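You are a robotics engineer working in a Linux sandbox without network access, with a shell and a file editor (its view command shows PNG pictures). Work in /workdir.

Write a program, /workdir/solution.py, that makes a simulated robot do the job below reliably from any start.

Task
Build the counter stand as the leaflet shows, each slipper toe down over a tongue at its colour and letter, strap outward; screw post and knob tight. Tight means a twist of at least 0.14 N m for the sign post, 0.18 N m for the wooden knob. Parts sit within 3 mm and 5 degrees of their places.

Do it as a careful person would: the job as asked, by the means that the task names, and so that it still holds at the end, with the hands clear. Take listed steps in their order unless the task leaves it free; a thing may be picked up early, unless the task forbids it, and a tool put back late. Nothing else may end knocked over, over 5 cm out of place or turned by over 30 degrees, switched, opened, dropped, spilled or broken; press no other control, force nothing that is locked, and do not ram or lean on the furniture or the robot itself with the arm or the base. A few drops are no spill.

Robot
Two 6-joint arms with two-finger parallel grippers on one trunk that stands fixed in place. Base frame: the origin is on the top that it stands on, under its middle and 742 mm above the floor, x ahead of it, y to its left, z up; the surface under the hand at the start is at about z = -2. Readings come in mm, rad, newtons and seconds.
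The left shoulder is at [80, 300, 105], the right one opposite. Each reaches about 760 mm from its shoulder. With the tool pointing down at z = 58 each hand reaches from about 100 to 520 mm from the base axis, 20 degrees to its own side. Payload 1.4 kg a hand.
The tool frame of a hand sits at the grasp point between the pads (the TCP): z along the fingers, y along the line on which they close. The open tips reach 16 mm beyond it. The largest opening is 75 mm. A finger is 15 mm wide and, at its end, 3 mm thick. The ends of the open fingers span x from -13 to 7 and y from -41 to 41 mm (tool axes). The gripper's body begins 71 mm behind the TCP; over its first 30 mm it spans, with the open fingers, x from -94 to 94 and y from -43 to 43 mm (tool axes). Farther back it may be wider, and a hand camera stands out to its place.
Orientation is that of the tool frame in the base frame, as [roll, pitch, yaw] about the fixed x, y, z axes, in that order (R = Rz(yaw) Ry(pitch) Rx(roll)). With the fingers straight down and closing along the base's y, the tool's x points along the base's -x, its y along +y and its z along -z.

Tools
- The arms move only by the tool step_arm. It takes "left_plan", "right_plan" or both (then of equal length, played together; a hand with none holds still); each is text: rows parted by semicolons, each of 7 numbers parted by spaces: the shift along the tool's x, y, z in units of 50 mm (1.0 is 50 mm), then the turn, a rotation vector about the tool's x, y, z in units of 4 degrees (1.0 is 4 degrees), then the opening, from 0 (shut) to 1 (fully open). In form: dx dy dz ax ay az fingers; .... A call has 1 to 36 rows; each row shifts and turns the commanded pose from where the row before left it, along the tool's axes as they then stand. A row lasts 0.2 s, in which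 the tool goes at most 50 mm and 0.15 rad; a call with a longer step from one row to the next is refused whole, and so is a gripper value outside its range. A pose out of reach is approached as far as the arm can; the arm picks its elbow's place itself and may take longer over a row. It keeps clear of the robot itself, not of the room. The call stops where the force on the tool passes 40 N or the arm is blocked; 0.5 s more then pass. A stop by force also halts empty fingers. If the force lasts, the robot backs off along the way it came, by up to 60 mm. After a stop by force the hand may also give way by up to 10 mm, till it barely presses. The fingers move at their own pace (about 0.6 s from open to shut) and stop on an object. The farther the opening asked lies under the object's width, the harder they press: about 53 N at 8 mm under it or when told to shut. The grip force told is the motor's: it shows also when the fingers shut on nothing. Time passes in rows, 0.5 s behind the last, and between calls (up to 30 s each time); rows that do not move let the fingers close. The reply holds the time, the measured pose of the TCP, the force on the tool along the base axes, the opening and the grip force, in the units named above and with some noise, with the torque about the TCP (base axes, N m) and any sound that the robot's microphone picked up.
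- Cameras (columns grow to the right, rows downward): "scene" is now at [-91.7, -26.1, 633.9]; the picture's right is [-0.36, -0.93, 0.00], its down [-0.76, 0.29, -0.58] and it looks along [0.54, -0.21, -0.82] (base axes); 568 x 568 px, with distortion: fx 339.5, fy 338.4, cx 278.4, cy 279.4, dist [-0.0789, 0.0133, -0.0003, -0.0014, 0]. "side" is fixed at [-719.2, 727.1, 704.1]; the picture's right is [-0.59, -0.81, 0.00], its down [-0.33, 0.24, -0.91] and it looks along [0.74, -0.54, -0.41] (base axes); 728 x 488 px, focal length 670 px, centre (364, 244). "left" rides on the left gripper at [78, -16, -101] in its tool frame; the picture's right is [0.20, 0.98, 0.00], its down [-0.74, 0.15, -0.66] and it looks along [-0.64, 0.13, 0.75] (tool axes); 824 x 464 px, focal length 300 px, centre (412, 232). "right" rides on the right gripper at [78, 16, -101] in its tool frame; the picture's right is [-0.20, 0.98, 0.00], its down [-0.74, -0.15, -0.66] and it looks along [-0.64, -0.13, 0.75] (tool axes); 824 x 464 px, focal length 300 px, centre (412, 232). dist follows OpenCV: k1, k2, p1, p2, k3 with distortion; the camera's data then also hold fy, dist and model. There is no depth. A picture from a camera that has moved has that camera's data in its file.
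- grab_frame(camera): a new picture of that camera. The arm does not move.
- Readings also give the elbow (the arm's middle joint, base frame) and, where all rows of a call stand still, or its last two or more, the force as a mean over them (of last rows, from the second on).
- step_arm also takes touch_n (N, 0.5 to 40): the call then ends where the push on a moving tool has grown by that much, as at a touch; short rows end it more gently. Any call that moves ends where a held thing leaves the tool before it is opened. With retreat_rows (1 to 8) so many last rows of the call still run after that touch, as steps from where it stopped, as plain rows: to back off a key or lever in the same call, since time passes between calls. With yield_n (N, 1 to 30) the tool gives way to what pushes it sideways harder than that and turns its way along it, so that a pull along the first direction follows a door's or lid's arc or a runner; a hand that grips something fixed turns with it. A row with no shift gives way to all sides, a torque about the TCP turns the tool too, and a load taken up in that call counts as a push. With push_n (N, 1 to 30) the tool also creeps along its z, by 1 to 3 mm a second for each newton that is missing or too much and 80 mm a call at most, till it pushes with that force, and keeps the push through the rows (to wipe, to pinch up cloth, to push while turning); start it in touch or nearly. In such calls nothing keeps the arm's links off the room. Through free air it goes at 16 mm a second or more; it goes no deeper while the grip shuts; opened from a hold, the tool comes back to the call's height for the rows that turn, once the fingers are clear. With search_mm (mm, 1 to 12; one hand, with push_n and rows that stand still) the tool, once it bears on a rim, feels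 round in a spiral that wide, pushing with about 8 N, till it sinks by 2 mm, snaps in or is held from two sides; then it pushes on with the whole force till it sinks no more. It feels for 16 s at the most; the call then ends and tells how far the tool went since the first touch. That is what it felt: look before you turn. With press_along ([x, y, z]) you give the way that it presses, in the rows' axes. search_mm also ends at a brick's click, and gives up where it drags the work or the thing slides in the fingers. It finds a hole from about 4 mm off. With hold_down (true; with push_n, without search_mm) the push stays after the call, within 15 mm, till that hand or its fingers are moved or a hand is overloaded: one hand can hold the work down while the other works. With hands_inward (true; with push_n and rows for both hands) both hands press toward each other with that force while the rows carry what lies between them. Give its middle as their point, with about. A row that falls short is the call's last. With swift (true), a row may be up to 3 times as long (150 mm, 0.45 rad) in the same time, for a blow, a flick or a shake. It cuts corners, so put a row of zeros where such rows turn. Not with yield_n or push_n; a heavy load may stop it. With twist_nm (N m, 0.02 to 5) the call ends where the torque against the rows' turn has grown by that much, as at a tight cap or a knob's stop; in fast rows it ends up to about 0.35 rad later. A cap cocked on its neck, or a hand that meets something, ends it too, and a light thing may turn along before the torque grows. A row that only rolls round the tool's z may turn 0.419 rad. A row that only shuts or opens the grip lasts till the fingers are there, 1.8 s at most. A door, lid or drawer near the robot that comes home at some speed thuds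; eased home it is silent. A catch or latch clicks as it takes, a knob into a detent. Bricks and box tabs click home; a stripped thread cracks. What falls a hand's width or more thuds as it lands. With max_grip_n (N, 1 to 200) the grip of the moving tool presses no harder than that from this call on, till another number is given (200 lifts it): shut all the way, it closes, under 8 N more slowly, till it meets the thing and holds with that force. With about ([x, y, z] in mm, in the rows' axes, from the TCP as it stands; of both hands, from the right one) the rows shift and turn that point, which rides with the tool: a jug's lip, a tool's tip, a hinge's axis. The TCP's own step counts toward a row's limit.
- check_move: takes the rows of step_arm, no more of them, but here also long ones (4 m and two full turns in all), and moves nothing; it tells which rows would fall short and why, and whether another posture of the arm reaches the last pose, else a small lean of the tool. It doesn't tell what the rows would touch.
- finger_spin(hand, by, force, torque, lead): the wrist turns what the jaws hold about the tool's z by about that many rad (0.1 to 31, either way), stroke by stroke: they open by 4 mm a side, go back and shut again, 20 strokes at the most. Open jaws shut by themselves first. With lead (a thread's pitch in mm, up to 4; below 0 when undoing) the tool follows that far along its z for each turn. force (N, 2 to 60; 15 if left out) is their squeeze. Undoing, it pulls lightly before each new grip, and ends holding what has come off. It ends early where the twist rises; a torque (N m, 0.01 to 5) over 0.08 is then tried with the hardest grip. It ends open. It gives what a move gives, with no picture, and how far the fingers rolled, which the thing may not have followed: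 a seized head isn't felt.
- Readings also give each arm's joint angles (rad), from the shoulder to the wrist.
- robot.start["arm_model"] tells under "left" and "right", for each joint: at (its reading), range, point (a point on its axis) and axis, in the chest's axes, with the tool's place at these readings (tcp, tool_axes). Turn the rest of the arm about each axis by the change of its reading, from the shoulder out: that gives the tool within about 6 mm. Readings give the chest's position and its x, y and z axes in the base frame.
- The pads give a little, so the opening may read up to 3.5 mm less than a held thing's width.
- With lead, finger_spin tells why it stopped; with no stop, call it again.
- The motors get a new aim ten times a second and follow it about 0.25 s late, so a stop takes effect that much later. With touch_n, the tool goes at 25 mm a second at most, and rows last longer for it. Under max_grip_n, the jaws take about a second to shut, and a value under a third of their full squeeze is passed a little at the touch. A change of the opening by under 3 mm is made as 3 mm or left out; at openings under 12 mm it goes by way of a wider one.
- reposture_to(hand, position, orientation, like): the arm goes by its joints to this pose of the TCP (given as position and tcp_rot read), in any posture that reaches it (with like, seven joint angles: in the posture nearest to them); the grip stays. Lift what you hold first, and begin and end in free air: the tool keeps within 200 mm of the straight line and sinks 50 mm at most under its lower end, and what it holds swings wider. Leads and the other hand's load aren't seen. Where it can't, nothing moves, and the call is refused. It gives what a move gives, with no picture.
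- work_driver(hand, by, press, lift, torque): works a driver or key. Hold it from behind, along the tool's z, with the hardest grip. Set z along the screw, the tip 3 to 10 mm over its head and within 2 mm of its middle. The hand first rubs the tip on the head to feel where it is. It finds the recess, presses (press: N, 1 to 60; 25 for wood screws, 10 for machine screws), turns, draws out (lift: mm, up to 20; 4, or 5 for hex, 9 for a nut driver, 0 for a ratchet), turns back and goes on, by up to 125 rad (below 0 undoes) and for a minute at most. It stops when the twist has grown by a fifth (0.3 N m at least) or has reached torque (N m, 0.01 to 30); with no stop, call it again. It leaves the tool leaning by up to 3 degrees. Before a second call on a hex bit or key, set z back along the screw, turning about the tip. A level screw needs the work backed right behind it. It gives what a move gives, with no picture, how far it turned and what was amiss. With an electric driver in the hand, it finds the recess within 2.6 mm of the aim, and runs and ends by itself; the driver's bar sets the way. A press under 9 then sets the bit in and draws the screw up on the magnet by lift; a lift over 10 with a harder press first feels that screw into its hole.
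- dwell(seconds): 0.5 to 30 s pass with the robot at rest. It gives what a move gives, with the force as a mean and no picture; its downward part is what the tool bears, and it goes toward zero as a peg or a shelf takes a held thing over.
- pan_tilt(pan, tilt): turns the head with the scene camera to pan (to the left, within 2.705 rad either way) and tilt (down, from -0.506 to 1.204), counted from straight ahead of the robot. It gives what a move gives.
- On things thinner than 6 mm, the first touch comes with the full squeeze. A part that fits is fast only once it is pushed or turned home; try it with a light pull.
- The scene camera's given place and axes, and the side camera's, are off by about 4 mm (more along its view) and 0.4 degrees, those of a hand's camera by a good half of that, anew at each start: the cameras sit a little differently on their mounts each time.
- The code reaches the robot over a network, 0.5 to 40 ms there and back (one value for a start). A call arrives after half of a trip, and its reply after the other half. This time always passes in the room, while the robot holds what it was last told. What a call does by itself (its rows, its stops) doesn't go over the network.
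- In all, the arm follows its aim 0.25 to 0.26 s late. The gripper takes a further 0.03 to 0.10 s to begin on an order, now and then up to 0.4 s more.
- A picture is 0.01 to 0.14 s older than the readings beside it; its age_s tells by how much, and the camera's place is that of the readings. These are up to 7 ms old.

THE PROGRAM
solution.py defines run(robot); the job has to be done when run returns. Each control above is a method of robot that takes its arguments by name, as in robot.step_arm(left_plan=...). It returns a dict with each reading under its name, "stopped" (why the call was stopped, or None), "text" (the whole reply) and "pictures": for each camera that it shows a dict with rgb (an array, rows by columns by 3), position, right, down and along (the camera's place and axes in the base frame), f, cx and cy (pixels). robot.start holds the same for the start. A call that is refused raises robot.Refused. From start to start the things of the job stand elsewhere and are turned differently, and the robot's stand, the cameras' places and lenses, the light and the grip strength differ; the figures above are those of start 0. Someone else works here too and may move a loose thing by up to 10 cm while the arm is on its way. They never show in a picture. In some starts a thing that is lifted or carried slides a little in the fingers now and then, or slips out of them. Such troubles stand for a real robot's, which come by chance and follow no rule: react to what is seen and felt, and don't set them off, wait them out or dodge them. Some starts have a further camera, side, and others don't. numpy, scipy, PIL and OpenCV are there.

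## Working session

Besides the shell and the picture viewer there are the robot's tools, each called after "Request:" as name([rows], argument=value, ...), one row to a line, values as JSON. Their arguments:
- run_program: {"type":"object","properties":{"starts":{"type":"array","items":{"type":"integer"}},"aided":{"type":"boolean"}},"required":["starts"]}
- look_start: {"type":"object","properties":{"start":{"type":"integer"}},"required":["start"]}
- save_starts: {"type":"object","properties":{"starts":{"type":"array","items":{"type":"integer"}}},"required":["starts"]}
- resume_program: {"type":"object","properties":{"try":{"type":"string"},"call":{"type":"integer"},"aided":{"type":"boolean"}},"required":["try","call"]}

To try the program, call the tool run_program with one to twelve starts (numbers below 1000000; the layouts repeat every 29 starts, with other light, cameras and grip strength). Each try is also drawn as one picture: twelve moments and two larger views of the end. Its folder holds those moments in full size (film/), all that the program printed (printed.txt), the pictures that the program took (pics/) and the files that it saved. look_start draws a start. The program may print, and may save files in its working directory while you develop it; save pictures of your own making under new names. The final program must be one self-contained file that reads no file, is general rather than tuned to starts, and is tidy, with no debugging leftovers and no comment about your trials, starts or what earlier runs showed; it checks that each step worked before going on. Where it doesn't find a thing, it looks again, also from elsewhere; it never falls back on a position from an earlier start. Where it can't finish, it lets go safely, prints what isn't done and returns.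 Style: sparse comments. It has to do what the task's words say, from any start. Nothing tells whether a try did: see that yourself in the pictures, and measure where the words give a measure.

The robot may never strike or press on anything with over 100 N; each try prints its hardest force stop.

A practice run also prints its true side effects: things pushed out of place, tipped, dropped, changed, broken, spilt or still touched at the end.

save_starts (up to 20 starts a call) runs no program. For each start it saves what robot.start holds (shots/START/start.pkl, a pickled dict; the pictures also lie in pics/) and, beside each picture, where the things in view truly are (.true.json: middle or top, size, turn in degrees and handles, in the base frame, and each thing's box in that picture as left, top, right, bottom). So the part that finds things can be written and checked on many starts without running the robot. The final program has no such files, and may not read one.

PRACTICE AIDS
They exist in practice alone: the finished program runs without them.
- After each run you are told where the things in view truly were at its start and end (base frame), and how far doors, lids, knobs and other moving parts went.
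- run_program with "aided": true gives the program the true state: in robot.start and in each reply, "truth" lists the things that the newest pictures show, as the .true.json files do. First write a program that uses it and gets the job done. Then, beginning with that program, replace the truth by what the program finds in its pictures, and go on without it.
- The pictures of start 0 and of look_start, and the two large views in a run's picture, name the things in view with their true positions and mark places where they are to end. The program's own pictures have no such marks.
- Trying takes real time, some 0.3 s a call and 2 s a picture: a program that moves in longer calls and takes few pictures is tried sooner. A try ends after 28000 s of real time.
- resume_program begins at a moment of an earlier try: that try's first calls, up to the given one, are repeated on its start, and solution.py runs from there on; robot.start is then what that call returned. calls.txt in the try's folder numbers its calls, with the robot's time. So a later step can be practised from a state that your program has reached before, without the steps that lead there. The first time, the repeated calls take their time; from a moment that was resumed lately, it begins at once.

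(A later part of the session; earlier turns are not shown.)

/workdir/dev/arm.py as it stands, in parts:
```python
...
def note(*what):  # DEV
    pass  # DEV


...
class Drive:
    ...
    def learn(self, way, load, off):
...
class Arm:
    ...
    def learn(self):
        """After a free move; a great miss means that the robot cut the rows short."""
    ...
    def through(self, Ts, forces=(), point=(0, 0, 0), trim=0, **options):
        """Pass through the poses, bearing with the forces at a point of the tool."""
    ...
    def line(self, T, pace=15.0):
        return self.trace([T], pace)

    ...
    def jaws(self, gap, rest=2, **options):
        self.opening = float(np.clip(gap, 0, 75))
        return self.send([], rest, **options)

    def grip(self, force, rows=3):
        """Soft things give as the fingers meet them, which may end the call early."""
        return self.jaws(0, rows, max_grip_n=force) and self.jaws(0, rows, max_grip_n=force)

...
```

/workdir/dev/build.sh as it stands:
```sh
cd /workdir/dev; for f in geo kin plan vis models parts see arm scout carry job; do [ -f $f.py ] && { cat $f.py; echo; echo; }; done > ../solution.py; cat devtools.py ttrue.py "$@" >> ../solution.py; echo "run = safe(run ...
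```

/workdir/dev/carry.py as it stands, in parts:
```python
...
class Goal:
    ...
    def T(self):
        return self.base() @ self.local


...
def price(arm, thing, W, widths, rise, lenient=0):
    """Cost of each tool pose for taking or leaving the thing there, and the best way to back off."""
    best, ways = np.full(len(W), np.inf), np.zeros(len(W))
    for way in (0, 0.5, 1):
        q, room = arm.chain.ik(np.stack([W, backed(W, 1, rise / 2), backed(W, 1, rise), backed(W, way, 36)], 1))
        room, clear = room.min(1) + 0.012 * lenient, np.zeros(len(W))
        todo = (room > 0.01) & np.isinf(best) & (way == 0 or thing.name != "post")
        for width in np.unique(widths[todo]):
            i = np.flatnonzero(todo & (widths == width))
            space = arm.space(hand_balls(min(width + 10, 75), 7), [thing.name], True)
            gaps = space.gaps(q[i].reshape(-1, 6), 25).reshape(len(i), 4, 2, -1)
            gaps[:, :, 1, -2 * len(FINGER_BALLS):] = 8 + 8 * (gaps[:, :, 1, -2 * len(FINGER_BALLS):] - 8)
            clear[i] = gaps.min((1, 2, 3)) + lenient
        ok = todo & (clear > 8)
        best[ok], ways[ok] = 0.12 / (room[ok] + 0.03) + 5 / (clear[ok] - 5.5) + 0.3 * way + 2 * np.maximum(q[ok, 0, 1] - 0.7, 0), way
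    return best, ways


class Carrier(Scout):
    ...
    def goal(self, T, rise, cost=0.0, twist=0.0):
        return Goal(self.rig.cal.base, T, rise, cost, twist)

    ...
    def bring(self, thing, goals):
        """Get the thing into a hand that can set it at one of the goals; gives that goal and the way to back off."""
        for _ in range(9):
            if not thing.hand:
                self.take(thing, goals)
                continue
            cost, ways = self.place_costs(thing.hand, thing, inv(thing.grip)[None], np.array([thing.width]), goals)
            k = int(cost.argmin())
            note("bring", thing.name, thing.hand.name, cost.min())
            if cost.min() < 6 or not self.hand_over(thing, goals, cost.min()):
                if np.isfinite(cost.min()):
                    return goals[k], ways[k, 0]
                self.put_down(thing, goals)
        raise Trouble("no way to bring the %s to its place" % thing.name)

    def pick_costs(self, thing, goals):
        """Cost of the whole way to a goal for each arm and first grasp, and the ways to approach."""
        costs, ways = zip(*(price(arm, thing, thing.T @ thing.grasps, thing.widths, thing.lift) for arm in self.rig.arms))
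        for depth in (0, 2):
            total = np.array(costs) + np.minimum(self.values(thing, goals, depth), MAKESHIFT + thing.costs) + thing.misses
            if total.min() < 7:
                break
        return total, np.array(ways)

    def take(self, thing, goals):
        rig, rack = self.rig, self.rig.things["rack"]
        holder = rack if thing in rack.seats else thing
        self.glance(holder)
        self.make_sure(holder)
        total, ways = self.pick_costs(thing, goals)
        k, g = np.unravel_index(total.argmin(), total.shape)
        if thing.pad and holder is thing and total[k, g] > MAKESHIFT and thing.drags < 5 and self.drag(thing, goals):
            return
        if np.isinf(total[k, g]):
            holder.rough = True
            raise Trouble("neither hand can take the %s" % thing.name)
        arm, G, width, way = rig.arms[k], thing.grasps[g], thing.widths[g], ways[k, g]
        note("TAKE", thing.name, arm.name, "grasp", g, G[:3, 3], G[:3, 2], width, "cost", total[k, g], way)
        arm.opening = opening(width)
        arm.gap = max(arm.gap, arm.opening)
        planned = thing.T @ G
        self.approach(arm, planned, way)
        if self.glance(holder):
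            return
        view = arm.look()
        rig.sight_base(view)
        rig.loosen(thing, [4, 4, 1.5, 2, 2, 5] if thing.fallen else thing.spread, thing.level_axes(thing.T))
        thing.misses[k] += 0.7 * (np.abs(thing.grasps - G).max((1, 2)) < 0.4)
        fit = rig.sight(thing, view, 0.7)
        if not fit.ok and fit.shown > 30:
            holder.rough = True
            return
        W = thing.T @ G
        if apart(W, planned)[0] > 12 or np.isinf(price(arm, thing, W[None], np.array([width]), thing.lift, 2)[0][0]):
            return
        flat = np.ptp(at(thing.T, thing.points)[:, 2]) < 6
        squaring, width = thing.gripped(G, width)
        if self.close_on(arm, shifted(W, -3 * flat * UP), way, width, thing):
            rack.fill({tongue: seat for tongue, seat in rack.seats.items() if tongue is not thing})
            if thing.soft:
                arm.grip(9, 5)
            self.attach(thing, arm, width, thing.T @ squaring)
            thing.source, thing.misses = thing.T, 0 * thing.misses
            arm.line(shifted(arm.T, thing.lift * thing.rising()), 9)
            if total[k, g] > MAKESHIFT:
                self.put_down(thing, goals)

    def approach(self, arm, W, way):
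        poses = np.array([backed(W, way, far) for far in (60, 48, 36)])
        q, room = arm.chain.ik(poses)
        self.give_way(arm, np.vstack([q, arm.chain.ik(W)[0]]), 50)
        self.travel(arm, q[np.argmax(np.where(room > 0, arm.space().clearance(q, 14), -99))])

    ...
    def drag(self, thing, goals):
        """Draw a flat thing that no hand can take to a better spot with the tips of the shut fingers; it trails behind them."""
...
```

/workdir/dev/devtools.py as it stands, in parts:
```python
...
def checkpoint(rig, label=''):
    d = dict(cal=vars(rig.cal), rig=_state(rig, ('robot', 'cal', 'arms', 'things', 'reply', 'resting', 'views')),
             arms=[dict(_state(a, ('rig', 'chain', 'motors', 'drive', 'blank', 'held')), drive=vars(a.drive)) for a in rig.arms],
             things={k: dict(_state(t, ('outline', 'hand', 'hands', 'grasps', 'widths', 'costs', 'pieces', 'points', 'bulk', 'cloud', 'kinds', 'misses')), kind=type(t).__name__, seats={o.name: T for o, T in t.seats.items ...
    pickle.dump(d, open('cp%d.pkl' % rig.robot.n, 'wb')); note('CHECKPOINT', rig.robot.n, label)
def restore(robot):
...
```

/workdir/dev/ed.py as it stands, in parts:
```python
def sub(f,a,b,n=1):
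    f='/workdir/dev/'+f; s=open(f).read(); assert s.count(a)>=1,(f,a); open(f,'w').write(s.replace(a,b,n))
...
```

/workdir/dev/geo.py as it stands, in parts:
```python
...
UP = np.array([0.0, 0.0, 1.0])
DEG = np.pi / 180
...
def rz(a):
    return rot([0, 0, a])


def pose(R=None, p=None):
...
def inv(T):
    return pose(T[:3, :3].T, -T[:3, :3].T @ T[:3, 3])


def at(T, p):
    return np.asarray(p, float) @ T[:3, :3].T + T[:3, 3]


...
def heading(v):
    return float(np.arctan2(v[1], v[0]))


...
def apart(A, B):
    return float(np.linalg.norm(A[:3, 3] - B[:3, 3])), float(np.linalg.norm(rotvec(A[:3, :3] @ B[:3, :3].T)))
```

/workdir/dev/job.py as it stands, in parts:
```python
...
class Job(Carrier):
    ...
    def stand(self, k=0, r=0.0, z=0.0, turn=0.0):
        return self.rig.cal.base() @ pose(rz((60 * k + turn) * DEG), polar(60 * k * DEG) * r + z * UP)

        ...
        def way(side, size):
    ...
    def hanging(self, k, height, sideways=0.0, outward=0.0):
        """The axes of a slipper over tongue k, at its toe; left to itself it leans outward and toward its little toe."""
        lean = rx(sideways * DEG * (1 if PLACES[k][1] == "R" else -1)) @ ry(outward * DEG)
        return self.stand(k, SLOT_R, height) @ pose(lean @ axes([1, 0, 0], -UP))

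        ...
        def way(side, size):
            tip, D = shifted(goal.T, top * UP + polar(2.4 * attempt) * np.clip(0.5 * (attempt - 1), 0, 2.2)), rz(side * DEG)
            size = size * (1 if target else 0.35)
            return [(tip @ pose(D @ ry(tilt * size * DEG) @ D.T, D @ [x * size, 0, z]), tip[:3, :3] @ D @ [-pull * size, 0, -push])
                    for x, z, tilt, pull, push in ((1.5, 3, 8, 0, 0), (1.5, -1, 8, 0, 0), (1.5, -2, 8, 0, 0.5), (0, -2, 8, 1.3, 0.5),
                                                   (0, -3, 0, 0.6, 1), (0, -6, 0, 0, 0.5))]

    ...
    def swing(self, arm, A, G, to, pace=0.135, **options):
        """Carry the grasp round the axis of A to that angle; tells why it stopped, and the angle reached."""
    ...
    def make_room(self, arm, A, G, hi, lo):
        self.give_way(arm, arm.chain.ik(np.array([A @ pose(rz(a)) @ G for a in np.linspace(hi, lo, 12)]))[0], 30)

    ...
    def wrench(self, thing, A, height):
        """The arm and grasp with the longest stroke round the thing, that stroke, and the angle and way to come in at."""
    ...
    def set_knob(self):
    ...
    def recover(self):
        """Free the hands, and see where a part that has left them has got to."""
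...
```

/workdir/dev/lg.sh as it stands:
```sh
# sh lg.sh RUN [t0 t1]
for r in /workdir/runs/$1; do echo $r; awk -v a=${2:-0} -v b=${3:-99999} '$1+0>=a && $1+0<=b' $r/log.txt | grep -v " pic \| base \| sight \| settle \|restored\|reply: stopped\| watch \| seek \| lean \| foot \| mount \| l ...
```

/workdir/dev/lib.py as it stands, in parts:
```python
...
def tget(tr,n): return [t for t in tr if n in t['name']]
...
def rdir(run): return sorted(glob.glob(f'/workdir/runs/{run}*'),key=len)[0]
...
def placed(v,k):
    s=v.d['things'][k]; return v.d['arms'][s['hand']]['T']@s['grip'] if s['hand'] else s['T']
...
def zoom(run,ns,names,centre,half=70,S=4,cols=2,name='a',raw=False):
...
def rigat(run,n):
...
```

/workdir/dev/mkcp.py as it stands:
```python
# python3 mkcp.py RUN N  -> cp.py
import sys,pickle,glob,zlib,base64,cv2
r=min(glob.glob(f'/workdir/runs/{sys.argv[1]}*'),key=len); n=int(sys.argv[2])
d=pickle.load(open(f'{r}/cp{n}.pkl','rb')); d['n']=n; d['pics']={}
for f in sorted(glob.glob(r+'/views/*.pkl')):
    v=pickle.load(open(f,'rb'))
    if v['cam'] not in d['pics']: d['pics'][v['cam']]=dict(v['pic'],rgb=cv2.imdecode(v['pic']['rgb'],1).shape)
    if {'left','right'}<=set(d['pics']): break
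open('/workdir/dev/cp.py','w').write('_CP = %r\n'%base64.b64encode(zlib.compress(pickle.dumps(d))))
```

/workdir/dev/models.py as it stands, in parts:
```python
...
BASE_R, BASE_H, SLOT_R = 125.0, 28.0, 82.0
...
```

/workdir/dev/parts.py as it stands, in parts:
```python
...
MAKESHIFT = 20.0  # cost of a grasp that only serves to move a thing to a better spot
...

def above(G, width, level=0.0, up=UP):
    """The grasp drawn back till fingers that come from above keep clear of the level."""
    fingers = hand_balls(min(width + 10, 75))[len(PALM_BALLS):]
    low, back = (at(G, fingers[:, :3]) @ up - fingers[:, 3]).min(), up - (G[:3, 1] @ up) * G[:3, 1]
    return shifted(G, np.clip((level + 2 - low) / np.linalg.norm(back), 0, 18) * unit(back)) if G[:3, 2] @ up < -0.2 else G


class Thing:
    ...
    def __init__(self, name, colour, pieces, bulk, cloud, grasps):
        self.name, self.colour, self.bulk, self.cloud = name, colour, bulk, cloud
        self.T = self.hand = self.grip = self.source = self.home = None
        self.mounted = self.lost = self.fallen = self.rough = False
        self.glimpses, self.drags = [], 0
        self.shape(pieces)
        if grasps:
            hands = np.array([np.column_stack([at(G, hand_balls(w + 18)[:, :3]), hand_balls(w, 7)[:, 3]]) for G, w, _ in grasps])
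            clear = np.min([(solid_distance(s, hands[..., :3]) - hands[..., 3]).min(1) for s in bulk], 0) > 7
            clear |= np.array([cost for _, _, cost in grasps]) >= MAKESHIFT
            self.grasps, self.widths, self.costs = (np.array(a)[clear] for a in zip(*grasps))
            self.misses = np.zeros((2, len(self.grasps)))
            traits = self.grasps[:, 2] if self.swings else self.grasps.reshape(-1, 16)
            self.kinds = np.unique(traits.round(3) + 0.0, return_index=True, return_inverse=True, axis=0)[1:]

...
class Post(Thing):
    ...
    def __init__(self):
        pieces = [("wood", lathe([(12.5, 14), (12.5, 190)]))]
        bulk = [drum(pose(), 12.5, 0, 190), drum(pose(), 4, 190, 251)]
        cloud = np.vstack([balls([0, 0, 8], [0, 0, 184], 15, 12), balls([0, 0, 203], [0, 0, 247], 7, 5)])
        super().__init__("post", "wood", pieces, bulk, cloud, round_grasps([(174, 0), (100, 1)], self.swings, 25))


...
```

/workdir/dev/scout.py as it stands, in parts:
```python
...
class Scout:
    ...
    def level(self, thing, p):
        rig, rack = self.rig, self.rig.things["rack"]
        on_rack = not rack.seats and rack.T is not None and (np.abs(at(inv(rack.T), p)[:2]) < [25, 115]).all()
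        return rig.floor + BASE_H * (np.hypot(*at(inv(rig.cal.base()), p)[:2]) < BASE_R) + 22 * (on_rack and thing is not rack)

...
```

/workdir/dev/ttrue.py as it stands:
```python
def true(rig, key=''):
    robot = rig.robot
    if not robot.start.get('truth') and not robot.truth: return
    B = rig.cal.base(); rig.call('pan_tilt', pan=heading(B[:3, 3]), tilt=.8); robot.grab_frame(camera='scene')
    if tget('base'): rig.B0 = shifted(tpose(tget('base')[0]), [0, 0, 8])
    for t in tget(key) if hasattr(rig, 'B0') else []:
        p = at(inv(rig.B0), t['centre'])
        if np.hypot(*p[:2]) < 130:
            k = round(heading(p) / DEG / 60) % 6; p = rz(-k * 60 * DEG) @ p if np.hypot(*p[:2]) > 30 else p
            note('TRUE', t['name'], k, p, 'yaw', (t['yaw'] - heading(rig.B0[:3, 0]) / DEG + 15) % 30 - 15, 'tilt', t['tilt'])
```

View /workdir/v/a.jpg

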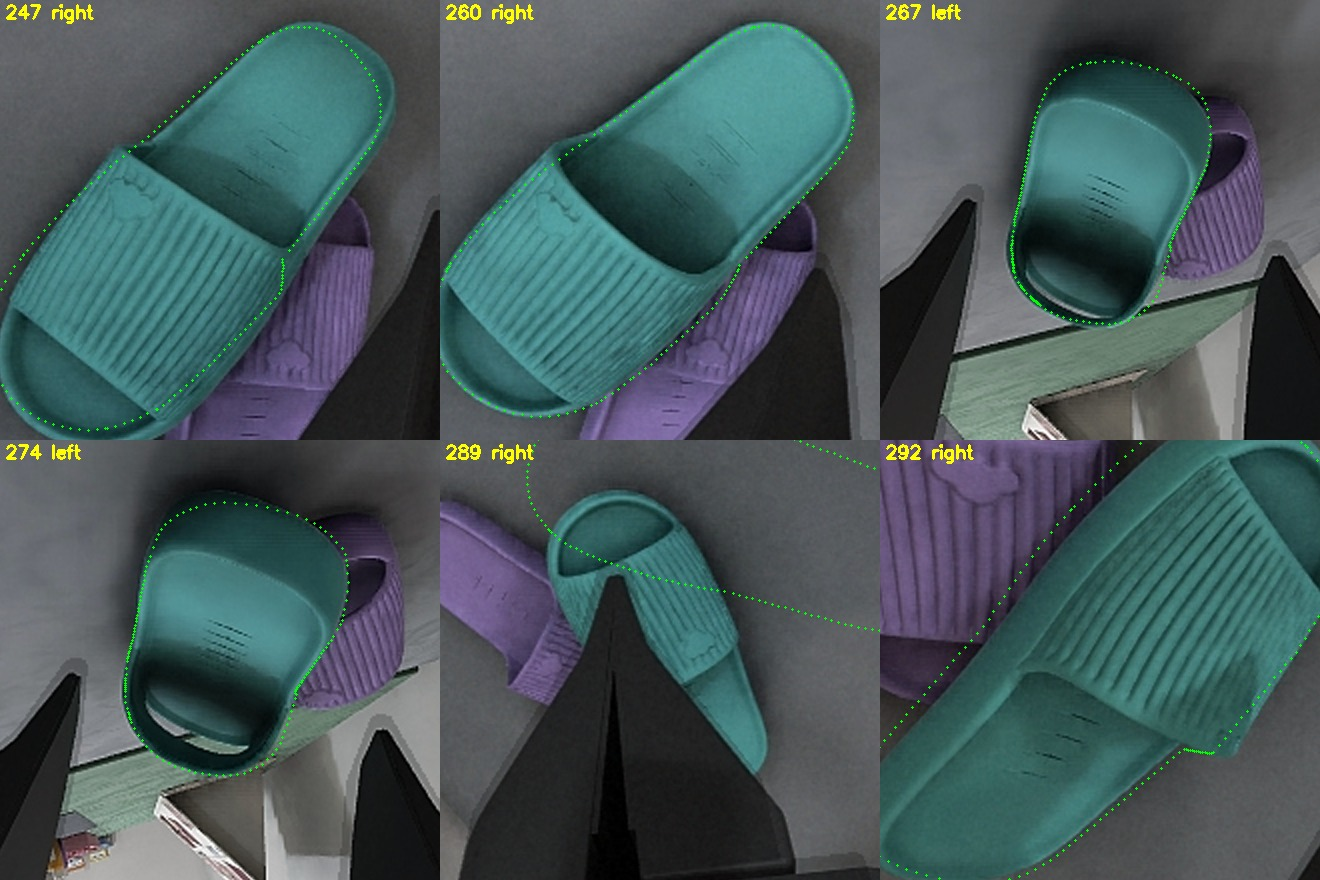

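```bash
cd /workdir/dev && cat ed.py && cat > e.py <<'E'
from ed import *
sub('parts.py','''def above(G, width, level=0.0, up=UP):''','''def above(G, width, level=0.0, up=UP, most=18):''')
sub('parts.py','''np.linalg.norm(back), 0, 18)''','''np.linalg.norm(back), 0, most)''')
sub('parts.py','''        self.glimpses, self.drags = [], 0''','''        self.glimpses, self.drags, self.cramped = [], 0, 0''')
sub('parts.py','''[(174, 0), (100, 1)]''','''[(174, 0), (100, 1), (40, 2.5)]''')
sub('carry.py','''room.min(1) + 0.012 * lenient,''','''room.min(1) + 0.012 * min(lenient, 2),''')
sub('carry.py','''    def pick_costs(self, thing, goals):
        """Cost of the whole way to a goal for each arm and first grasp, and the ways to approach."""
        costs, ways = zip(*(price(arm, thing, thing.T @ thing.grasps, thing.widths, thing.lift) for arm in self.rig.arms))
''','''    def holds(self, thing):
        """The tool's poses for the thing's grasps; on a fallen thing they are shallower where the table is in the way."""
        W = thing.T @ thing.grasps
        if thing.fallen:
            W = np.array([above(T, width, self.level(thing, T[:3, 3]), UP, 8) for T, width in zip(W, thing.widths)])
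        return W

    def pick_costs(self, thing, goals):
        """Cost of the whole way to a goal for each arm and first grasp, and the ways to approach."""
        W = self.holds(thing)
        costs, ways = zip(*(price(arm, thing, W, thing.widths, thing.lift, thing.cramped) for arm in self.rig.arms))
''')
sub('carry.py','''        if thing.pad and holder is thing and total[k, g] > MAKESHIFT and thing.drags < 5 and self.drag(thing, goals):
            return
        if np.isinf(total[k, g]):
            holder.rough = True
            raise''','''        if thing.pad and holder is thing and total[k, g] > MAKESHIFT and thing.drags < 3 + thing.cramped and self.drag(thing, goals):
            return
        if np.isinf(total[k, g]):
            if thing.cramped < 6:
                thing.cramped += 2
                return
            holder.rough = True
            raise''')
sub('carry.py','''        planned = thing.T @ G
''','''        planned = self.holds(thing)[g]
''')
sub('carry.py','''        W = thing.T @ G
        if apart(W, planned)[0] > 12 or np.isinf(price(arm, thing, W[None], np.array([width]), thing.lift, 2)[0][0]):''','''        W = self.holds(thing)[g]
        if apart(W, planned)[0] > 12 or np.isinf(price(arm, thing, W[None], np.array([width]), thing.lift, thing.cramped + 2)[0][0]):''')
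sub('carry.py','''thing.source, thing.misses = thing.T, 0 * thing.misses''','''thing.source, thing.misses, thing.cramped = thing.T, 0 * thing.misses, 0''')
sub('carry.py','''        for _ in range(9):
            if not thing.hand:''','''        for _ in range(12):
            if not thing.hand:''')
sub('scout.py','''[:2]) < BASE_R) + 22''','''[:2]) < BASE_R) + 22''')
E
python3 e.py; cat > q.py <<'E'
from lib import *
for run,n,name in (('029_start35',335,'post'),('029_start47',428,'post'),('029_start47',389,'post'),('029_start38',458,'post'),('029_start38',733,'sign'),('029_start38',352,'teal slipper 1')):
    rig,job=rigat(run,n); t=rig.things[name]; t0=time.time()
    goals=job.goals(t) if ' ' not in name else [job.goal(job.hanging(2, early) @ pose(p=[0, -82, -20]), 114 - early, early / 10) for early in (0, 15, 30, 45, 57)]
    for t.cramped in (0,2,6):
        total,ways=job.pick_costs(t,goals); k,g=np.unravel_index(total.argmin(),total.shape)
        print(run,name,t.cramped,total.min().round(1),np.isfinite(total).sum(),k,(inv(t.T)@job.holds(t)[g])[:3,3],t.grasps[g][:3,2],round(time.time()-t0,1))
E
python3 q.py
```

```text
def sub(f,a,b,n=1):
    f='/workdir/dev/'+f; s=open(f).read(); assert s.count(a)>=1,(f,a); open(f,'w').write(s.replace(a,b,n))
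def cut(f,a,b,new):
    f='/workdir/dev/'+f; s=open(f).read(); i=s.index(a); j=s.index(b,i) if b else len(s); open(f,'w').write(s[:i]+new+s[j:])
029_start35 post 0 1.9 9 1 [  0.     7.19 174.09] [-0.   -0.97 -0.26] 0.2
029_start35 post 2 1.8 10 1 [  0.     7.19 174.09] [-0.   -0.97 -0.26] 0.4
029_start35 post 6 1.7 11 1 [  0.     7.19 174.09] [-0.   -0.97 -0.26] 0.5
029_start47 post 0 4.3 3 0 [ 0.    6.83 99.83] [-0.   -0.97 -0.26] 0.1
029_start47 post 2 3.7 9 0 [ 0.    6.83 99.83] [-0.   -0.97 -0.26] 0.3
029_start47 post 6 3.4 20 0 [ 0.    6.83 99.83] [-0.   -0.97 -0.26] 0.4
029_start47 post 0 2.9 11 0 [  0.     7.92 174.  ] [-0.   -0.97 -0.26] 0.2
029_start47 post 2 2.4 16 0 [  0.     7.92 174.  ] [-0.   -0.97 -0.26] 0.3
029_start47 post 6 2.0 44 0 [  0.   8. 174.] [-0.   -0.87 -0.5 ] 0.5
029_start38 post 0 8.1 4 0 [ -0.     8.   100.07] [-0. -1. -0.] 1.9
029_start38 post 2 7.3 6 0 [ -0.     8.   100.07] [-0. -1. -0.] 2.1
029_start38 post 6 3.3 30 0 [  2.07   7.73 174.08] [-0.25 -0.93 -0.26] 2.3
029_start38 sign 0 4.4 25 0 [-39.99  12.97  25.  ] [ 0.34 -0.94  0.  ] 1.3
029_start38 sign 2 4.2 42 1 [-39.99  12.12  25.  ] [ 0.34 -0.94  0.  ] 2.5
029_start38 sign 6 3.7 48 0 [40.01 12.45 25.  ] [ 0.5  -0.87  0.  ] 3.7
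029_start38 teal slipper 1 0 2.4 80 0 [  0.4  -57.54  26.17] [ 0.    0.5  -0.87] 0.3
029_start38 teal slipper 1 2 2.0 85 0 [  0.4  -57.54  26.17] [ 0.    0.5  -0.87] 0.7
029_start38 teal slipper 1 6 1.7 93 0 [  0.4  -57.54  26.17] [ 0.    0.5  -0.87] 1.0
```

```bash
cd /workdir/dev; python3 mkcp.py 029_start38 733 && sh build.sh cp.py t17.py
```

```text
(no output)
```

Request:
resume_program(try="029_start38", call=733, aided=true)

```text
start 38: the program ran to its end; ended at 2065 s after 289 calls; force stops 0; side effects: stand post was dropped, not set down; stand sign was dropped, not set down; picture: runs/030_start38/film.png
truly, at the start (base frame, mm): stand base middle [400.0, 150.0, 10.0], turned -6.0 degrees; small orange right-foot slipper middle [317.0, -100.0, 14.0], turned -6.0 degrees; small orange left-foot slipper middle [526.0, 629.0, 14.0], turned 175.0 degrees; small purple right-foot slipper middle [306.0, 643.0, 14.0], turned -20.0 degrees; small purple left-foot slipper middle [526.0, -219.0, 14.0], turned 19.0 degrees; small teal right-foot slipper middle [141.0, -118.0, 14.0], turned 101.0 degrees; small teal left-foot slipper middle [409.0, 548.0, 14.0], turned -177.0 degrees; wooden tongue middle [309.0, 399.0, 56.0], turned -110.0 degrees; wooden tongue middle [341.0, 388.0, 56.0], turned -110.0 degrees; wooden tongue middle [376.0, 375.0, 56.0], turned -110.0 degrees; wooden tongue middle [422.0, 359.0, 56.0], turned -110.0 degrees; wooden tongue middle [459.0, 345.0, 56.0], turned -110.0 degrees; wooden tongue middle [491.0, 333.0, 56.0], turned -110.0 degrees; stand sign middle [178.0, 65.0, 15.0], turned -23.0 degrees; sign post middle [579.0, 23.0, 130.0], turned -57.0 degrees; wooden knob middle [190.0, 180.0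, 4.0], turned 129.0 degrees
truly, at the end (base frame, mm): stand base middle [401.0, 150.0, 10.0], turned -6.0 degrees; small orange right-foot slipper middle [316.0, -105.0, 14.0], turned -7.0 degrees; small orange left-foot slipper middle [526.0, 629.0, 14.0], turned 175.0 degrees; small purple right-foot slipper middle [306.0, 643.0, 14.0], turned -20.0 degrees; small purple left-foot slipper middle [529.0, -222.0, 14.0], turned 19.0 degrees; small teal right-foot slipper middle [374.0, 240.0, 95.0], turned 31.0 degrees; small teal left-foot slipper middle [409.0, 548.0, 14.0], turned -177.0 degrees; wooden tongue middle [309.0, 399.0, 56.0], turned -110.0 degrees; wooden tongue middle [341.0, 388.0, 56.0], turned -110.0 degrees; wooden tongue middle [369.0, 229.0, 58.0], turned -156.0 degrees; wooden tongue middle [422.0, 359.0, 56.0], turned -110.0 degrees; wooden tongue middle [459.0, 345.0, 56.0], turned -110.0 degrees; wooden tongue middle [491.0, 334.0, 56.0], turned -110.0 degrees; stand sign middle [401.0, 149.0, 233.0], turned 35.0 degrees; sign post middle [401.0, 150.0, 144.0], turned 114.0 degrees; wooden knob middle [401.0, 150.0, 272.0], turned 106.0 degrees
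```

```bash
cd /workdir/dev && sh lg.sh 030_start38 | cut -c1-125 | grep -v "feel\|CHECK"
```

```text
/workdir/runs/030_start38
1467.8 sign text 0.35 0.37
1473.9 TAKE sign right grasp 505 [40.0 8.7 25.0] [-0.64 -0.77 0.00] 50 cost 3.25 0.00
1484.8 DESYNC left [-18.4 1.6 26.4 -30.2 15.1 -7.7] 5.32 0.02
1502.0 closed 49.20 50 52.20 [3.2 1.9 -10.0] [5.2 2.7 -5.0 0.5 0.9 0.2]
1507.8 TEST DROP sign [326.1 33.2 341.9]
1507.8    reply: heard thud
1510.2 TROUBLE the sign slipped out of the fingers
1519.0 sign text 0.29 0.35
1525.0 TAKE sign right grasp 28 [-40.0 0.0 34.0] [0.64 0.00 -0.77] 20 cost 5.03 0.00
1541.7 closed 19.20 20 52.00 [3.4 3.0 -1.6] [2.3 1.3 0.7 -0.0 0.3 0.3]
1543.4 PASS sign to left 441 [40.0 0.0 34.0] [-0.94 0.00 -0.34] 20 4.15 5.64
1558.5 closed 19.20 20 52.60 [-2.6 -3.6 -0.9] [-1.4 0.4 -0.3 -0.2 0.2 -0.3]
1568.0 DESYNC right [9.4 3.7 18.3 -12.6 6.5 -8.3] 4.48 0.01
1579.1 DESYNC right [-2.4 -15.6 22.8 -19.5 -9.4 8.2] 4.04 0.00
1597.9 seat 0 [-0.5 -1.9 -9.0] [-0.1 -1.2 -0.1]
1597.9 seated? [0.8 0.8 -8.2]
1597.9 sign down [0.8 0.8 50.8] [-0.1 -1.2 -0.1]
1601.4 sign down [1.1 1.3 31.0] [1.4 -1.1 1.6]
1604.5 sign down [1.0 0.6 12.1] [2.1 -0.5 1.9]
1607.7 sign down [-0.14 0.06 0.03] [2.4 -0.1 0.7]
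1610.9 MOUNTED sign [-0.02 -0.02 0.33 -0.07 0.02 1.01]
1610.9 sign off 0.01 0.00
1612.2 TRUE stand sign 5 [1.1 -0.9 215.0] yaw 1.00 tilt 0
1612.2 TRUE sign post 0 [0.0 0.0 126.0] yaw -9.00 tilt 0
1613.3 TAKE knob left grasp 547 [0.0 0.0 27.0] [0.73 0.20 -0.66] 32 cost 4.68 0.00
1624.9 closed 28.20 32 52.00 [3.0 -2.6 -6.9] [-1.8 -3.7 -2.3 0.5 0.1 -0.3]
1629.1 TEST DROP knob [311.6 79.4 307.3]
1629.1    reply: heard thud
1631.6 TROUBLE the knob slipped out of the fingers
1647.0 DESYNC left [-28.8 -1.7 4.1 -1.7 21.7 -20.7] 5.72 0.01
1671.7 TAKE knob left grasp 231 [0.0 4.8 23.3] [-0.00 -0.97 -0.26] 32 cost 1.77 0.00
1695.4 closed 29.10 32 51.90 [-3.0 1.3 -3.0] [-1.4 1.0 -0.6 0.1 0.1 -0.0]
1714.1 SLID knob [0.0 -2.0 12.0] 0.99 0.94
1728.2 seat 0 [0.1 0.2 -2.5] [0.50 0.00 0.90]
1728.2 seated? [0.5 0.0 -3.1]
1735.6 thread -108.00 -0.54 1.06 [-6.6 -3.6 -7.6]
1743.9 SCREW right [-1.00 0.00 -0.00] -1.00 -60.00 -180.00 -105.00 247.50
1766.8 stroke 0.00 0.21 None 120.09 30.00 [0.09 0.01 0.13] [-2.2 -7.3 1.0]
1779.8 stroke 0.33 0.21 None 119.88 29.70 [0.00 -0.01 0.10] [-1.1 -7.4 -0.5]
1794.0 stroke 0.67 0.21 None 120.07 30.00 [-0.04 0.01 0.10] [-0.4 -6.6 -0.9]
1808.3 stroke 1.00 0.21 None 120.20 30.00 [0.14 -0.04 0.06] [-1.8 -7.5 -0.3]
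1822.4 stroke 1.33 0.21 None 120.33 30.30 [0.09 -0.04 0.09] [-1.4 -6.6 -2.1]
1836.2 stroke 1.67 0.21 None 120.10 30.00 [0.02 -0.02 0.10] [-2.0 -5.0 0.5]
1841.6 DESYNC right [2.8 -22.4 36.1 -43.9 -9.8 17.3] 4.56 0.01
1849.9 stroke 2.00 0.21 None 120.16 30.00 [0.05 0.08 0.06] [-2.2 -6.6 -0.2]
1862.8 stroke 2.34 0.21 None 120.29 30.30 [0.17 -0.07 0.08] [-1.1 -7.6 -2.1]
1875.3 stroke 2.67 0.21 None 119.87 29.40 [0.04 -0.05 0.06] [-1.9 -7.1 0.2]
1880.8 DESYNC right [4.9 -24.3 30.8 -13.0 -13.3 -0.5] 5.15 0.01
1887.9 stroke 3.00 0.21 None 120.18 29.70 [-0.03 0.10 0.11] [-2.3 -7.6 -0.7]
1901.2 stroke 3.34 0.21 None 119.98 29.40 [-0.01 0.05 0.05] [-2.0 -6.7 0.6]
1915.7 stroke 3.67 0.21 None 119.98 30.00 [0.17 -0.02 0.14] [-3.0 -6.6 -2.4]
1928.3 stroke 4.00 0.21 None 119.98 29.70 [0.00 0.00 0.06] [-0.9 -6.3 -0.4]
1941.6 stroke 4.34 0.21 None 119.90 30.00 [0.06 -0.02 0.04] [-2.3 -6.5 0.0]
1954.5 stroke 4.67 0.21 None 119.95 29.70 [0.06 0.00 0.11] [-1.0 -5.4 0.2]
1968.6 stroke 5.00 0.21 None 119.96 30.30 [0.08 0.01 0.06] [-2.7 -7.2 -0.3]
1981.9 stroke 5.34 0.21 None 119.81 30.30 [0.10 -0.01 0.07] [-2.5 -7.2 -2.5]
1991.1 right stopped in row 6 the torque grew by the amount asked
1991.1 stroke 5.67 0.21 stopped in row 6  20.60 30.00 [0.09 -0.01 -0.20] [-5.3 -3.0 -2.2]
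2004.6 stroke 5.83 0.30 None 28.29 28.20 [0.02 0.06 0.25] [6.3 4.2 0.8]
2010.6 right stopped in row 5 the torque grew by the amount asked
2010.6 stroke 5.83 0.22 stopped in row 5  -0.06 28.80 [0.05 -0.08 -0.19] [-7.1 -5.1 -2.8]
2016.7 MOUNTED knob [-0.53 0.14 0.44 -0.01 0.00 0.01]
2016.7 MOUNTED sign [0.21 0.46 0.55 0.02 0.05 -0.85]
2018.2 TRUE wooden knob 0 [0.0 0.0 254.0] yaw 13.00 tilt 0
2036.3 BREAK knob 3.63 -0.20 78.00 70.00
2038.0 BREAK knob 7.14 -0.18 81.00 74.00
2040.0 BREAK knob 11.63 -0.13 86.00 78.00
2041.7 BREAK knob 15.82 -0.19 90.00 82.00
2043.5 BREAK knob 19.63 -0.13 94.00 86.00
2045.2 BREAK knob 23.82 -0.15 98.00 90.00
2047.0 BREAK knob 27.60 -0.12 102.00 94.00
2048.7 BREAK knob 32.03 -0.08 106.00 98.00
2050.5 BREAK knob 35.54 -0.08 110.00 102.00
2052.2 BREAK knob 39.97 -0.08 114.00 106.00
2058.0 TRUE wooden knob 0 [0.0 0.0 254.0] yaw -8.00 tilt 0
2063.4 DESYNC left [-8.2 -28.8 21.2 -22.0 10.3 -11.6] 6.49 0.02
2064.2 END
2065.2 TRUE small teal right-foot slipper 2 [93.2 -11.9 77.0] yaw 7.00 tilt 94
2065.2 TRUE wooden tongue 2 [85.2 -2.9 40.0] yaw 0.00 tilt 5
2065.2 TRUE stand sign 5 [0.1 -1.0 215.0] yaw 11.00 tilt 0
2065.2 TRUE sign post 0 [0.0 0.0 126.0] yaw 0.00 tilt 0
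2065.2 TRUE wooden knob 0 [0.0 0.0 254.0] yaw -8.00 tilt 0
```

```bash
cd /workdir/dev && grep CHECK ../runs/030_start38/log.txt; cat > t18.py <<'E'
def _screw(job, thing, home, height, torque):
    rig = job.rig; gap = thing.widths[0] + 18
    start = at(inv(job.stand()), thing.T[:3, 3])[2]
    arm, G, hi, lo, entry, way = job.wrench(thing, job.stand(z=home + 1), height)
    A = job.stand(z=start)
    if not hasattr(rig, 'ran'):
        job.make_room(arm, A, G, hi, lo); arm.opening, arm.turned = gap, entry
        job.approach(arm, A @ pose(rz(entry)) @ G, way); arm.line(A @ pose(rz(entry)) @ G, 10)
        turns = 0
        while turns < 5.2:
            A = job.stand(z=max(home, start - 1.25 * turns))
            job.swing(arm, A, G, hi); arm.learn(); arm.grip(200, 2); job.swing(arm, A, G, lo); arm.jaws(gap); turns += (hi - lo) / 2 / np.pi
        rig.ran = 1; checkpoint(rig, 'ran')
    A = job.stand(z=home)
    for rep in range(3):
        job.swing(arm, A, G, hi); arm.learn(); arm.grip(200, 2)
        for a in np.arange(0, 118 if rep < 2 else 30, 8 if rep == 0 else 3):
            if a: arm.through([A @ pose(rz(hi - (a - d) * DEG)) @ G for d in (2, 1, .4, 0)])
            rig.robot.grab_frame(camera=arm.name)
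            note('RAMP', rep, a, (heading((inv(A) @ arm.T @ inv(G))[:3, 0]) - hi) / DEG, arm.torque[2], arm.force, arm.gap, *[int(t['yaw']) for t in tget('post') + tget('knob') + tget('stand sign')])
        arm.turned = hi - a * DEG; arm.jaws(gap)
    raise SystemExit
Job.screw = _screw
def run(robot):
    rig = restore(robot); job = Job(rig)
    if not hasattr(rig, 'ran'): job.recover()
    job.set_knob()
E
python3 mkcp.py 030_start38 $(grep CHECK ../runs/030_start38/log.txt | awk '$1>1630 && $1<1640{print $3}'); sh build.sh cp.py t18.py; tail -3 ../runs/030_start38/calls.txt; head -3 ../runs/030_start38/calls.txt
```

```text
1460.1 CHECKPOINT 733 sign cpu 1
1510.2 CHECKPOINT 758 
1612.2 CHECKPOINT 820 knob cpu 16
1631.6 CHECKPOINT 834 
2018.2 CHECKPOINT 985 knob cpu 25
1020 2064.2 s reposture_to
1021 2065.2 s pan_tilt
1022 2065.2 s grab_frame
1 0.6 s check_move
2 5.3 s step_arm
3 5.3 s check_move
```

Request:
resume_program(try="030_start38", call=834, aided=true)

```text
start 38: the program ran to its end; ended at 1706 s after 43 calls; force stops 0; side effects: stand knob is still touched; stand post was dropped, not set down; stand sign was dropped, not set down; picture: runs/031_start38/film.png
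truly, at the start (base frame, mm): stand base middle [400.0, 150.0, 10.0], turned -6.0 degrees; small orange right-foot slipper middle [317.0, -100.0, 14.0], turned -6.0 degrees; small orange left-foot slipper middle [526.0, 629.0, 14.0], turned 175.0 degrees; small purple right-foot slipper middle [306.0, 643.0, 14.0], turned -20.0 degrees; small purple left-foot slipper middle [526.0, -219.0, 14.0], turned 19.0 degrees; small teal right-foot slipper middle [141.0, -118.0, 14.0], turned 101.0 degrees; small teal left-foot slipper middle [409.0, 548.0, 14.0], turned -177.0 degrees; wooden tongue middle [309.0, 399.0, 56.0], turned -110.0 degrees; wooden tongue middle [341.0, 388.0, 56.0], turned -110.0 degrees; wooden tongue middle [376.0, 375.0, 56.0], turned -110.0 degrees; wooden tongue middle [422.0, 359.0, 56.0], turned -110.0 degrees; wooden tongue middle [459.0, 345.0, 56.0], turned -110.0 degrees; wooden tongue middle [491.0, 333.0, 56.0], turned -110.0 degrees; stand sign middle [178.0, 65.0, 15.0], turned -23.0 degrees; sign post middle [579.0, 23.0, 130.0], turned -57.0 degrees; wooden knob middle [190.0, 180.0, 4.0], turned 129.0 degrees
truly, at the end (base frame, mm): stand base middle [400.0, 150.0, 10.0], turned -6.0 degrees; small orange right-foot slipper middle [316.0, -105.0, 14.0], turned -7.0 degrees; small purple right-foot slipper middle [306.0, 643.0, 14.0], turned -20.0 degrees; small purple left-foot slipper middle [529.0, -222.0, 14.0], turned 19.0 degrees; small teal right-foot slipper middle [375.0, 239.0, 95.0], turned 29.0 degrees; small teal left-foot slipper middle [409.0, 548.0, 14.0], turned -177.0 degrees; wooden tongue middle [309.0, 399.0, 56.0], turned -110.0 degrees; wooden tongue middle [341.0, 388.0, 56.0], turned -110.0 degrees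; wooden tongue middle [369.0, 229.0, 58.0], turned -156.0 degrees; wooden tongue middle [422.0, 359.0, 56.0], turned -110.0 degrees; wooden tongue middle [459.0, 345.0, 56.0], turned -110.0 degrees; stand sign middle [401.0, 149.0, 233.0], turned -5.0 degrees; sign post middle [400.0, 150.0, 144.0], turned 75.0 degrees; wooden knob middle [389.0, 143.0, 286.0], turned 84.0 degrees; tongue rack middle [400.0, 366.0, 1.0], turned -110.0 degrees; peg block middle [579.0, 23.0, 3.0], turned -57.0 degrees
CRASH g, goal, depth, 0.55 * depth, target)
    ~~~~~~~~~^^^^^^^^^^^^^^^^^^^^^^^^^^^^^^^^^^^^^^^^^^
  File "solution.py", line 2371, in seat
    self.check_held(thing, STEADY, target)
    ~~~~~~~~~~~~~~~^^^^^^^^^^^^^^^^^^^^^^^
  File "solution.py", line 2016, in check_held
    raise Trouble("the %s is not in the hand as expected" % thing.name)
<run_path>.Trouble: the knob is not in the hand as expected
```

```bash
cd /workdir/dev && grep "RAMP\|CHECK" ../runs/031_start38/log.txt | cut -c12-
```

```text
(no output)
```

```bash
cd /workdir/dev && grep -v "seek\|watch\|File\|^    " ../runs/031_start38/log.txt | tail -42 | cut -c1-140
```

```text
1686.7   pic 866 left knob
1686.7   pic 867 right knob
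1686.7   base left False 0 0.00 [0.00 0.00 0.00 0.00 0.00 0.00 0.00] 0.55
1686.7   sight sign left True 83 0.96 23 [0.8 1.2 -1.1 0.0 -0.1 0.3 0.0] 1.60
1686.7   base right True 65 1.00 [-0.26 -0.06 -0.30 -0.03 -0.03 -0.02 0.04] 0.91
1686.7   sight sign right True 139 0.96 6 [0.12 -0.17 -0.14 0.01 0.10 -0.26 -0.02] 1.14
1686.7   sight knob left True 87 0.68 6 [-0.00 -0.02 0.01 0.06 0.02 0.01 0.04] 0.05
1686.7   sight knob right False 94 0.11 6 [-0.16 0.62 -0.15 0.15 0.02 0.01 -0.05] 0.05
1686.7 SLID knob [-12.0 16.0 -8.0] 0.93 0.71
1686.7   sight knob right False 128 0.42 18 [-0.0 4.4 1.5 9.5 0.1 0.1 0.0] 0.05
1686.7   sight knob left True 96 0.60 25 [0.8 10.2 -1.9 -0.1 -1.0 0.4 0.1] 4.80
1686.7 feel 1 4
1692.0    settle [-1.00 -1.00 1.00 -1.00 1.00 -1.00] [9.4 -0.2 7.2 -8.4 -0.8 4.3] [-2.1 -11.0 8.7 -13.9 8.6 -7.6] [-1.9 -2.9 1.5]
1694.1    settle [-1.00 -1.00 1.00 -1.00 1.00 -1.00] [-3.6 2.2 6.3 -1.4 -0.5 1.3] [-5.7 -8.7 15.1 -15.3 8.1 -6.3] [0.7 1.3 2.9]
1696.2    settle [-1.00 -1.00 1.00 -1.00 1.00 -1.00] [2.2 2.4 -6.5 4.5 -1.7 2.4] [-2.0 -7.2 5.4 -10.2 6.6 -4.4] [-0.5 -0.3 -1.1]
1701.2 seat 0 [-2.3 0.7 -3.9] [1.6 -2.8 4.5]
1701.2   pic 873 left knob
1701.2   pic 874 right knob
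1701.2   base left False 0 0.00 [0.00 0.00 0.00 0.00 0.00 0.00 0.00] 4.80
1701.2   sight sign left True 134 0.95 25 [-0.7 -1.7 -0.2 0.5 -0.1 0.1 0.1] 7.17
1701.2   base right True 65 1.00 [-0.22 0.02 -0.24 -0.02 -0.02 -0.01 0.04] 0.47
1701.2   sight sign right True 128 0.94 6 [-0.16 -0.25 0.36 0.13 0.04 -0.14 -0.01] 7.97
1701.2   sight knob left True 88 0.57 6 [0.03 0.43 -0.18 0.52 -0.06 0.00 0.22] 0.90
1701.2   sight knob right False 88 0.18 6 [0.29 -0.97 -0.23 0.04 -0.06 0.03 0.32] 0.90
1701.2 SLID knob [-6.0 6.0 9.0] 0.94 0.79
1701.2   sight knob right False 104 0.30 18 [-0.3 -8.7 -1.4 -13.0 -0.3 -0.1 0.1] 0.90
1701.2   sight knob left True 82 0.56 24 [-0.1 6.0 -3.1 4.3 -0.0 -0.1 0.1] 1.59
1701.2 seated? [-3.5 4.1 -4.6]
1705.5   pic 876 left knob
1705.5   pic 877 right knob
1705.5   base left False 0 0.00 [0.00 0.00 0.00 0.00 0.00 0.00 0.00] 1.59
1705.5   sight sign left True 88 0.94 30 [0.03 -0.42 -0.57 -0.14 -0.03 0.13 0.05] 0.91
1705.5   base right True 65 1.00 [-0.22 -0.01 -0.27 -0.02 -0.02 -0.01 0.04] 0.68
1705.5   sight sign right True 139 0.93 6 [0.06 -0.01 -0.20 -0.01 0.05 -0.03 0.01] 1.00
1705.5   sight knob left False 94 0.47 6 [-0.0 0.6 -0.4 1.3 -0.1 -0.0 0.2] 1.00
1705.5   sight knob right False 105 0.34 6 [-0.4 0.3 2.1 -1.5 -0.0 0.0 0.1] 1.00
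1705.5 SLID knob [-12.0 12.0 7.0] 1.04 0.86
1705.5   sight knob right False 136 0.46 18 [-0.7 1.2 2.0 -2.2 2.9 -0.4 0.2] 1.00
1705.5   sight knob left False 102 0.49 25 [0.5 0.1 -1.5 -8.4 1.7 0.6 0.1] 1.00
1705.5 Traceback (most recent call last):
<run_path>.Trouble: the knob is not in the hand as expected
```

```bash
cd /workdir/dev && grep -v "seek\|watch\|File\|^    " ../runs/031_start38/log.txt | head -40 | tail -28| cut -c1-140; cat > q.py <<'E'
from lib import *
k='knob'
ns=[int(f[-8:-4]) for f in sorted(glob.glob(rdir('031_start38')+'/views/*.pkl'))]
print(ns)
zoom('031_start38',ns[-8:],[k],lambda v:at(placed(v,k),[0,0,10]),half=80,S=2,cols=4)
E
python3 q.py
```

```text
1658.8   pic 852 left knob
1658.8   base left True 26 0.98 [1.2 1.5 -0.5 0.0 -0.0 0.1 -0.0] 1.21
1658.8   sight knob left True 137 0.92 21 [0.5 -1.9 -0.6 -0.7 0.9 -0.1 0.2] 1.17
1664.8 closed 30.00 32 51.80 [-1.6 1.4 -2.8] [-0.6 1.3 -1.0 -0.1 -0.1 -0.1]
1666.5 bring knob left 1.12
1683.2 DESYNC right [-0.0 -17.8 21.0 -12.6 -11.0 3.7] 4.94 0.01
1683.9   pic 863 left knob
1683.9   pic 864 right knob
1683.9   base left False 0 0.00 [0.00 0.00 0.00 0.00 0.00 0.00 0.00] 1.17
1683.9   sight sign left True 71 0.93 31 [-0.1 -1.7 -0.1 -0.0 -0.1 1.4 -0.0] 1.45
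1683.9   base right True 65 1.00 [-2.0 -1.3 0.5 -0.0 0.0 0.0 0.0] 1.30
1683.9   sight sign right True 139 0.96 6 [-0.5 0.1 0.7 0.1 0.1 -1.4 -0.0] 3.18
1683.9   sight knob left True 86 0.93 12 [1.6 0.4 -0.6 2.9 0.2 0.5 -0.0] 4.03
1683.9   sight knob right False 96 0.37 6 [0.46 -0.27 -0.33 0.44 0.03 -0.02 -0.15] 4.03
1683.9 SLID knob [0.0 0.0 -3.0] 0.84 0.83
1683.9   sight knob right False 97 0.33 16 [0.1 0.3 1.8 0.9 -0.2 -0.0 -0.0] 4.03
1683.9   sight knob left True 87 0.92 25 [0.1 0.5 -0.0 3.7 0.3 0.3 0.0] 0.55
1686.7   pic 866 left knob
1686.7   pic 867 right knob
1686.7   base left False 0 0.00 [0.00 0.00 0.00 0.00 0.00 0.00 0.00] 0.55
1686.7   sight sign left True 83 0.96 23 [0.8 1.2 -1.1 0.0 -0.1 0.3 0.0] 1.60
1686.7   base right True 65 1.00 [-0.26 -0.06 -0.30 -0.03 -0.03 -0.02 0.04] 0.91
1686.7   sight sign right True 139 0.96 6 [0.12 -0.17 -0.14 0.01 0.10 -0.26 -0.02] 1.14
1686.7   sight knob left True 87 0.68 6 [-0.00 -0.02 0.01 0.06 0.02 0.01 0.04] 0.05
1686.7   sight knob right False 94 0.11 6 [-0.16 0.62 -0.15 0.15 0.02 0.01 -0.05] 0.05
1686.7 SLID knob [-12.0 16.0 -8.0] 0.93 0.71
1686.7   sight knob right False 128 0.42 18 [-0.0 4.4 1.5 9.5 0.1 0.1 0.0] 0.05
1686.7   sight knob left True 96 0.60 25 [0.8 10.2 -1.9 -0.1 -1.0 0.4 0.1] 4.80
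[838, 841, 846, 851, 852, 863, 864, 866, 867, 873, 874, 876, 877]
```

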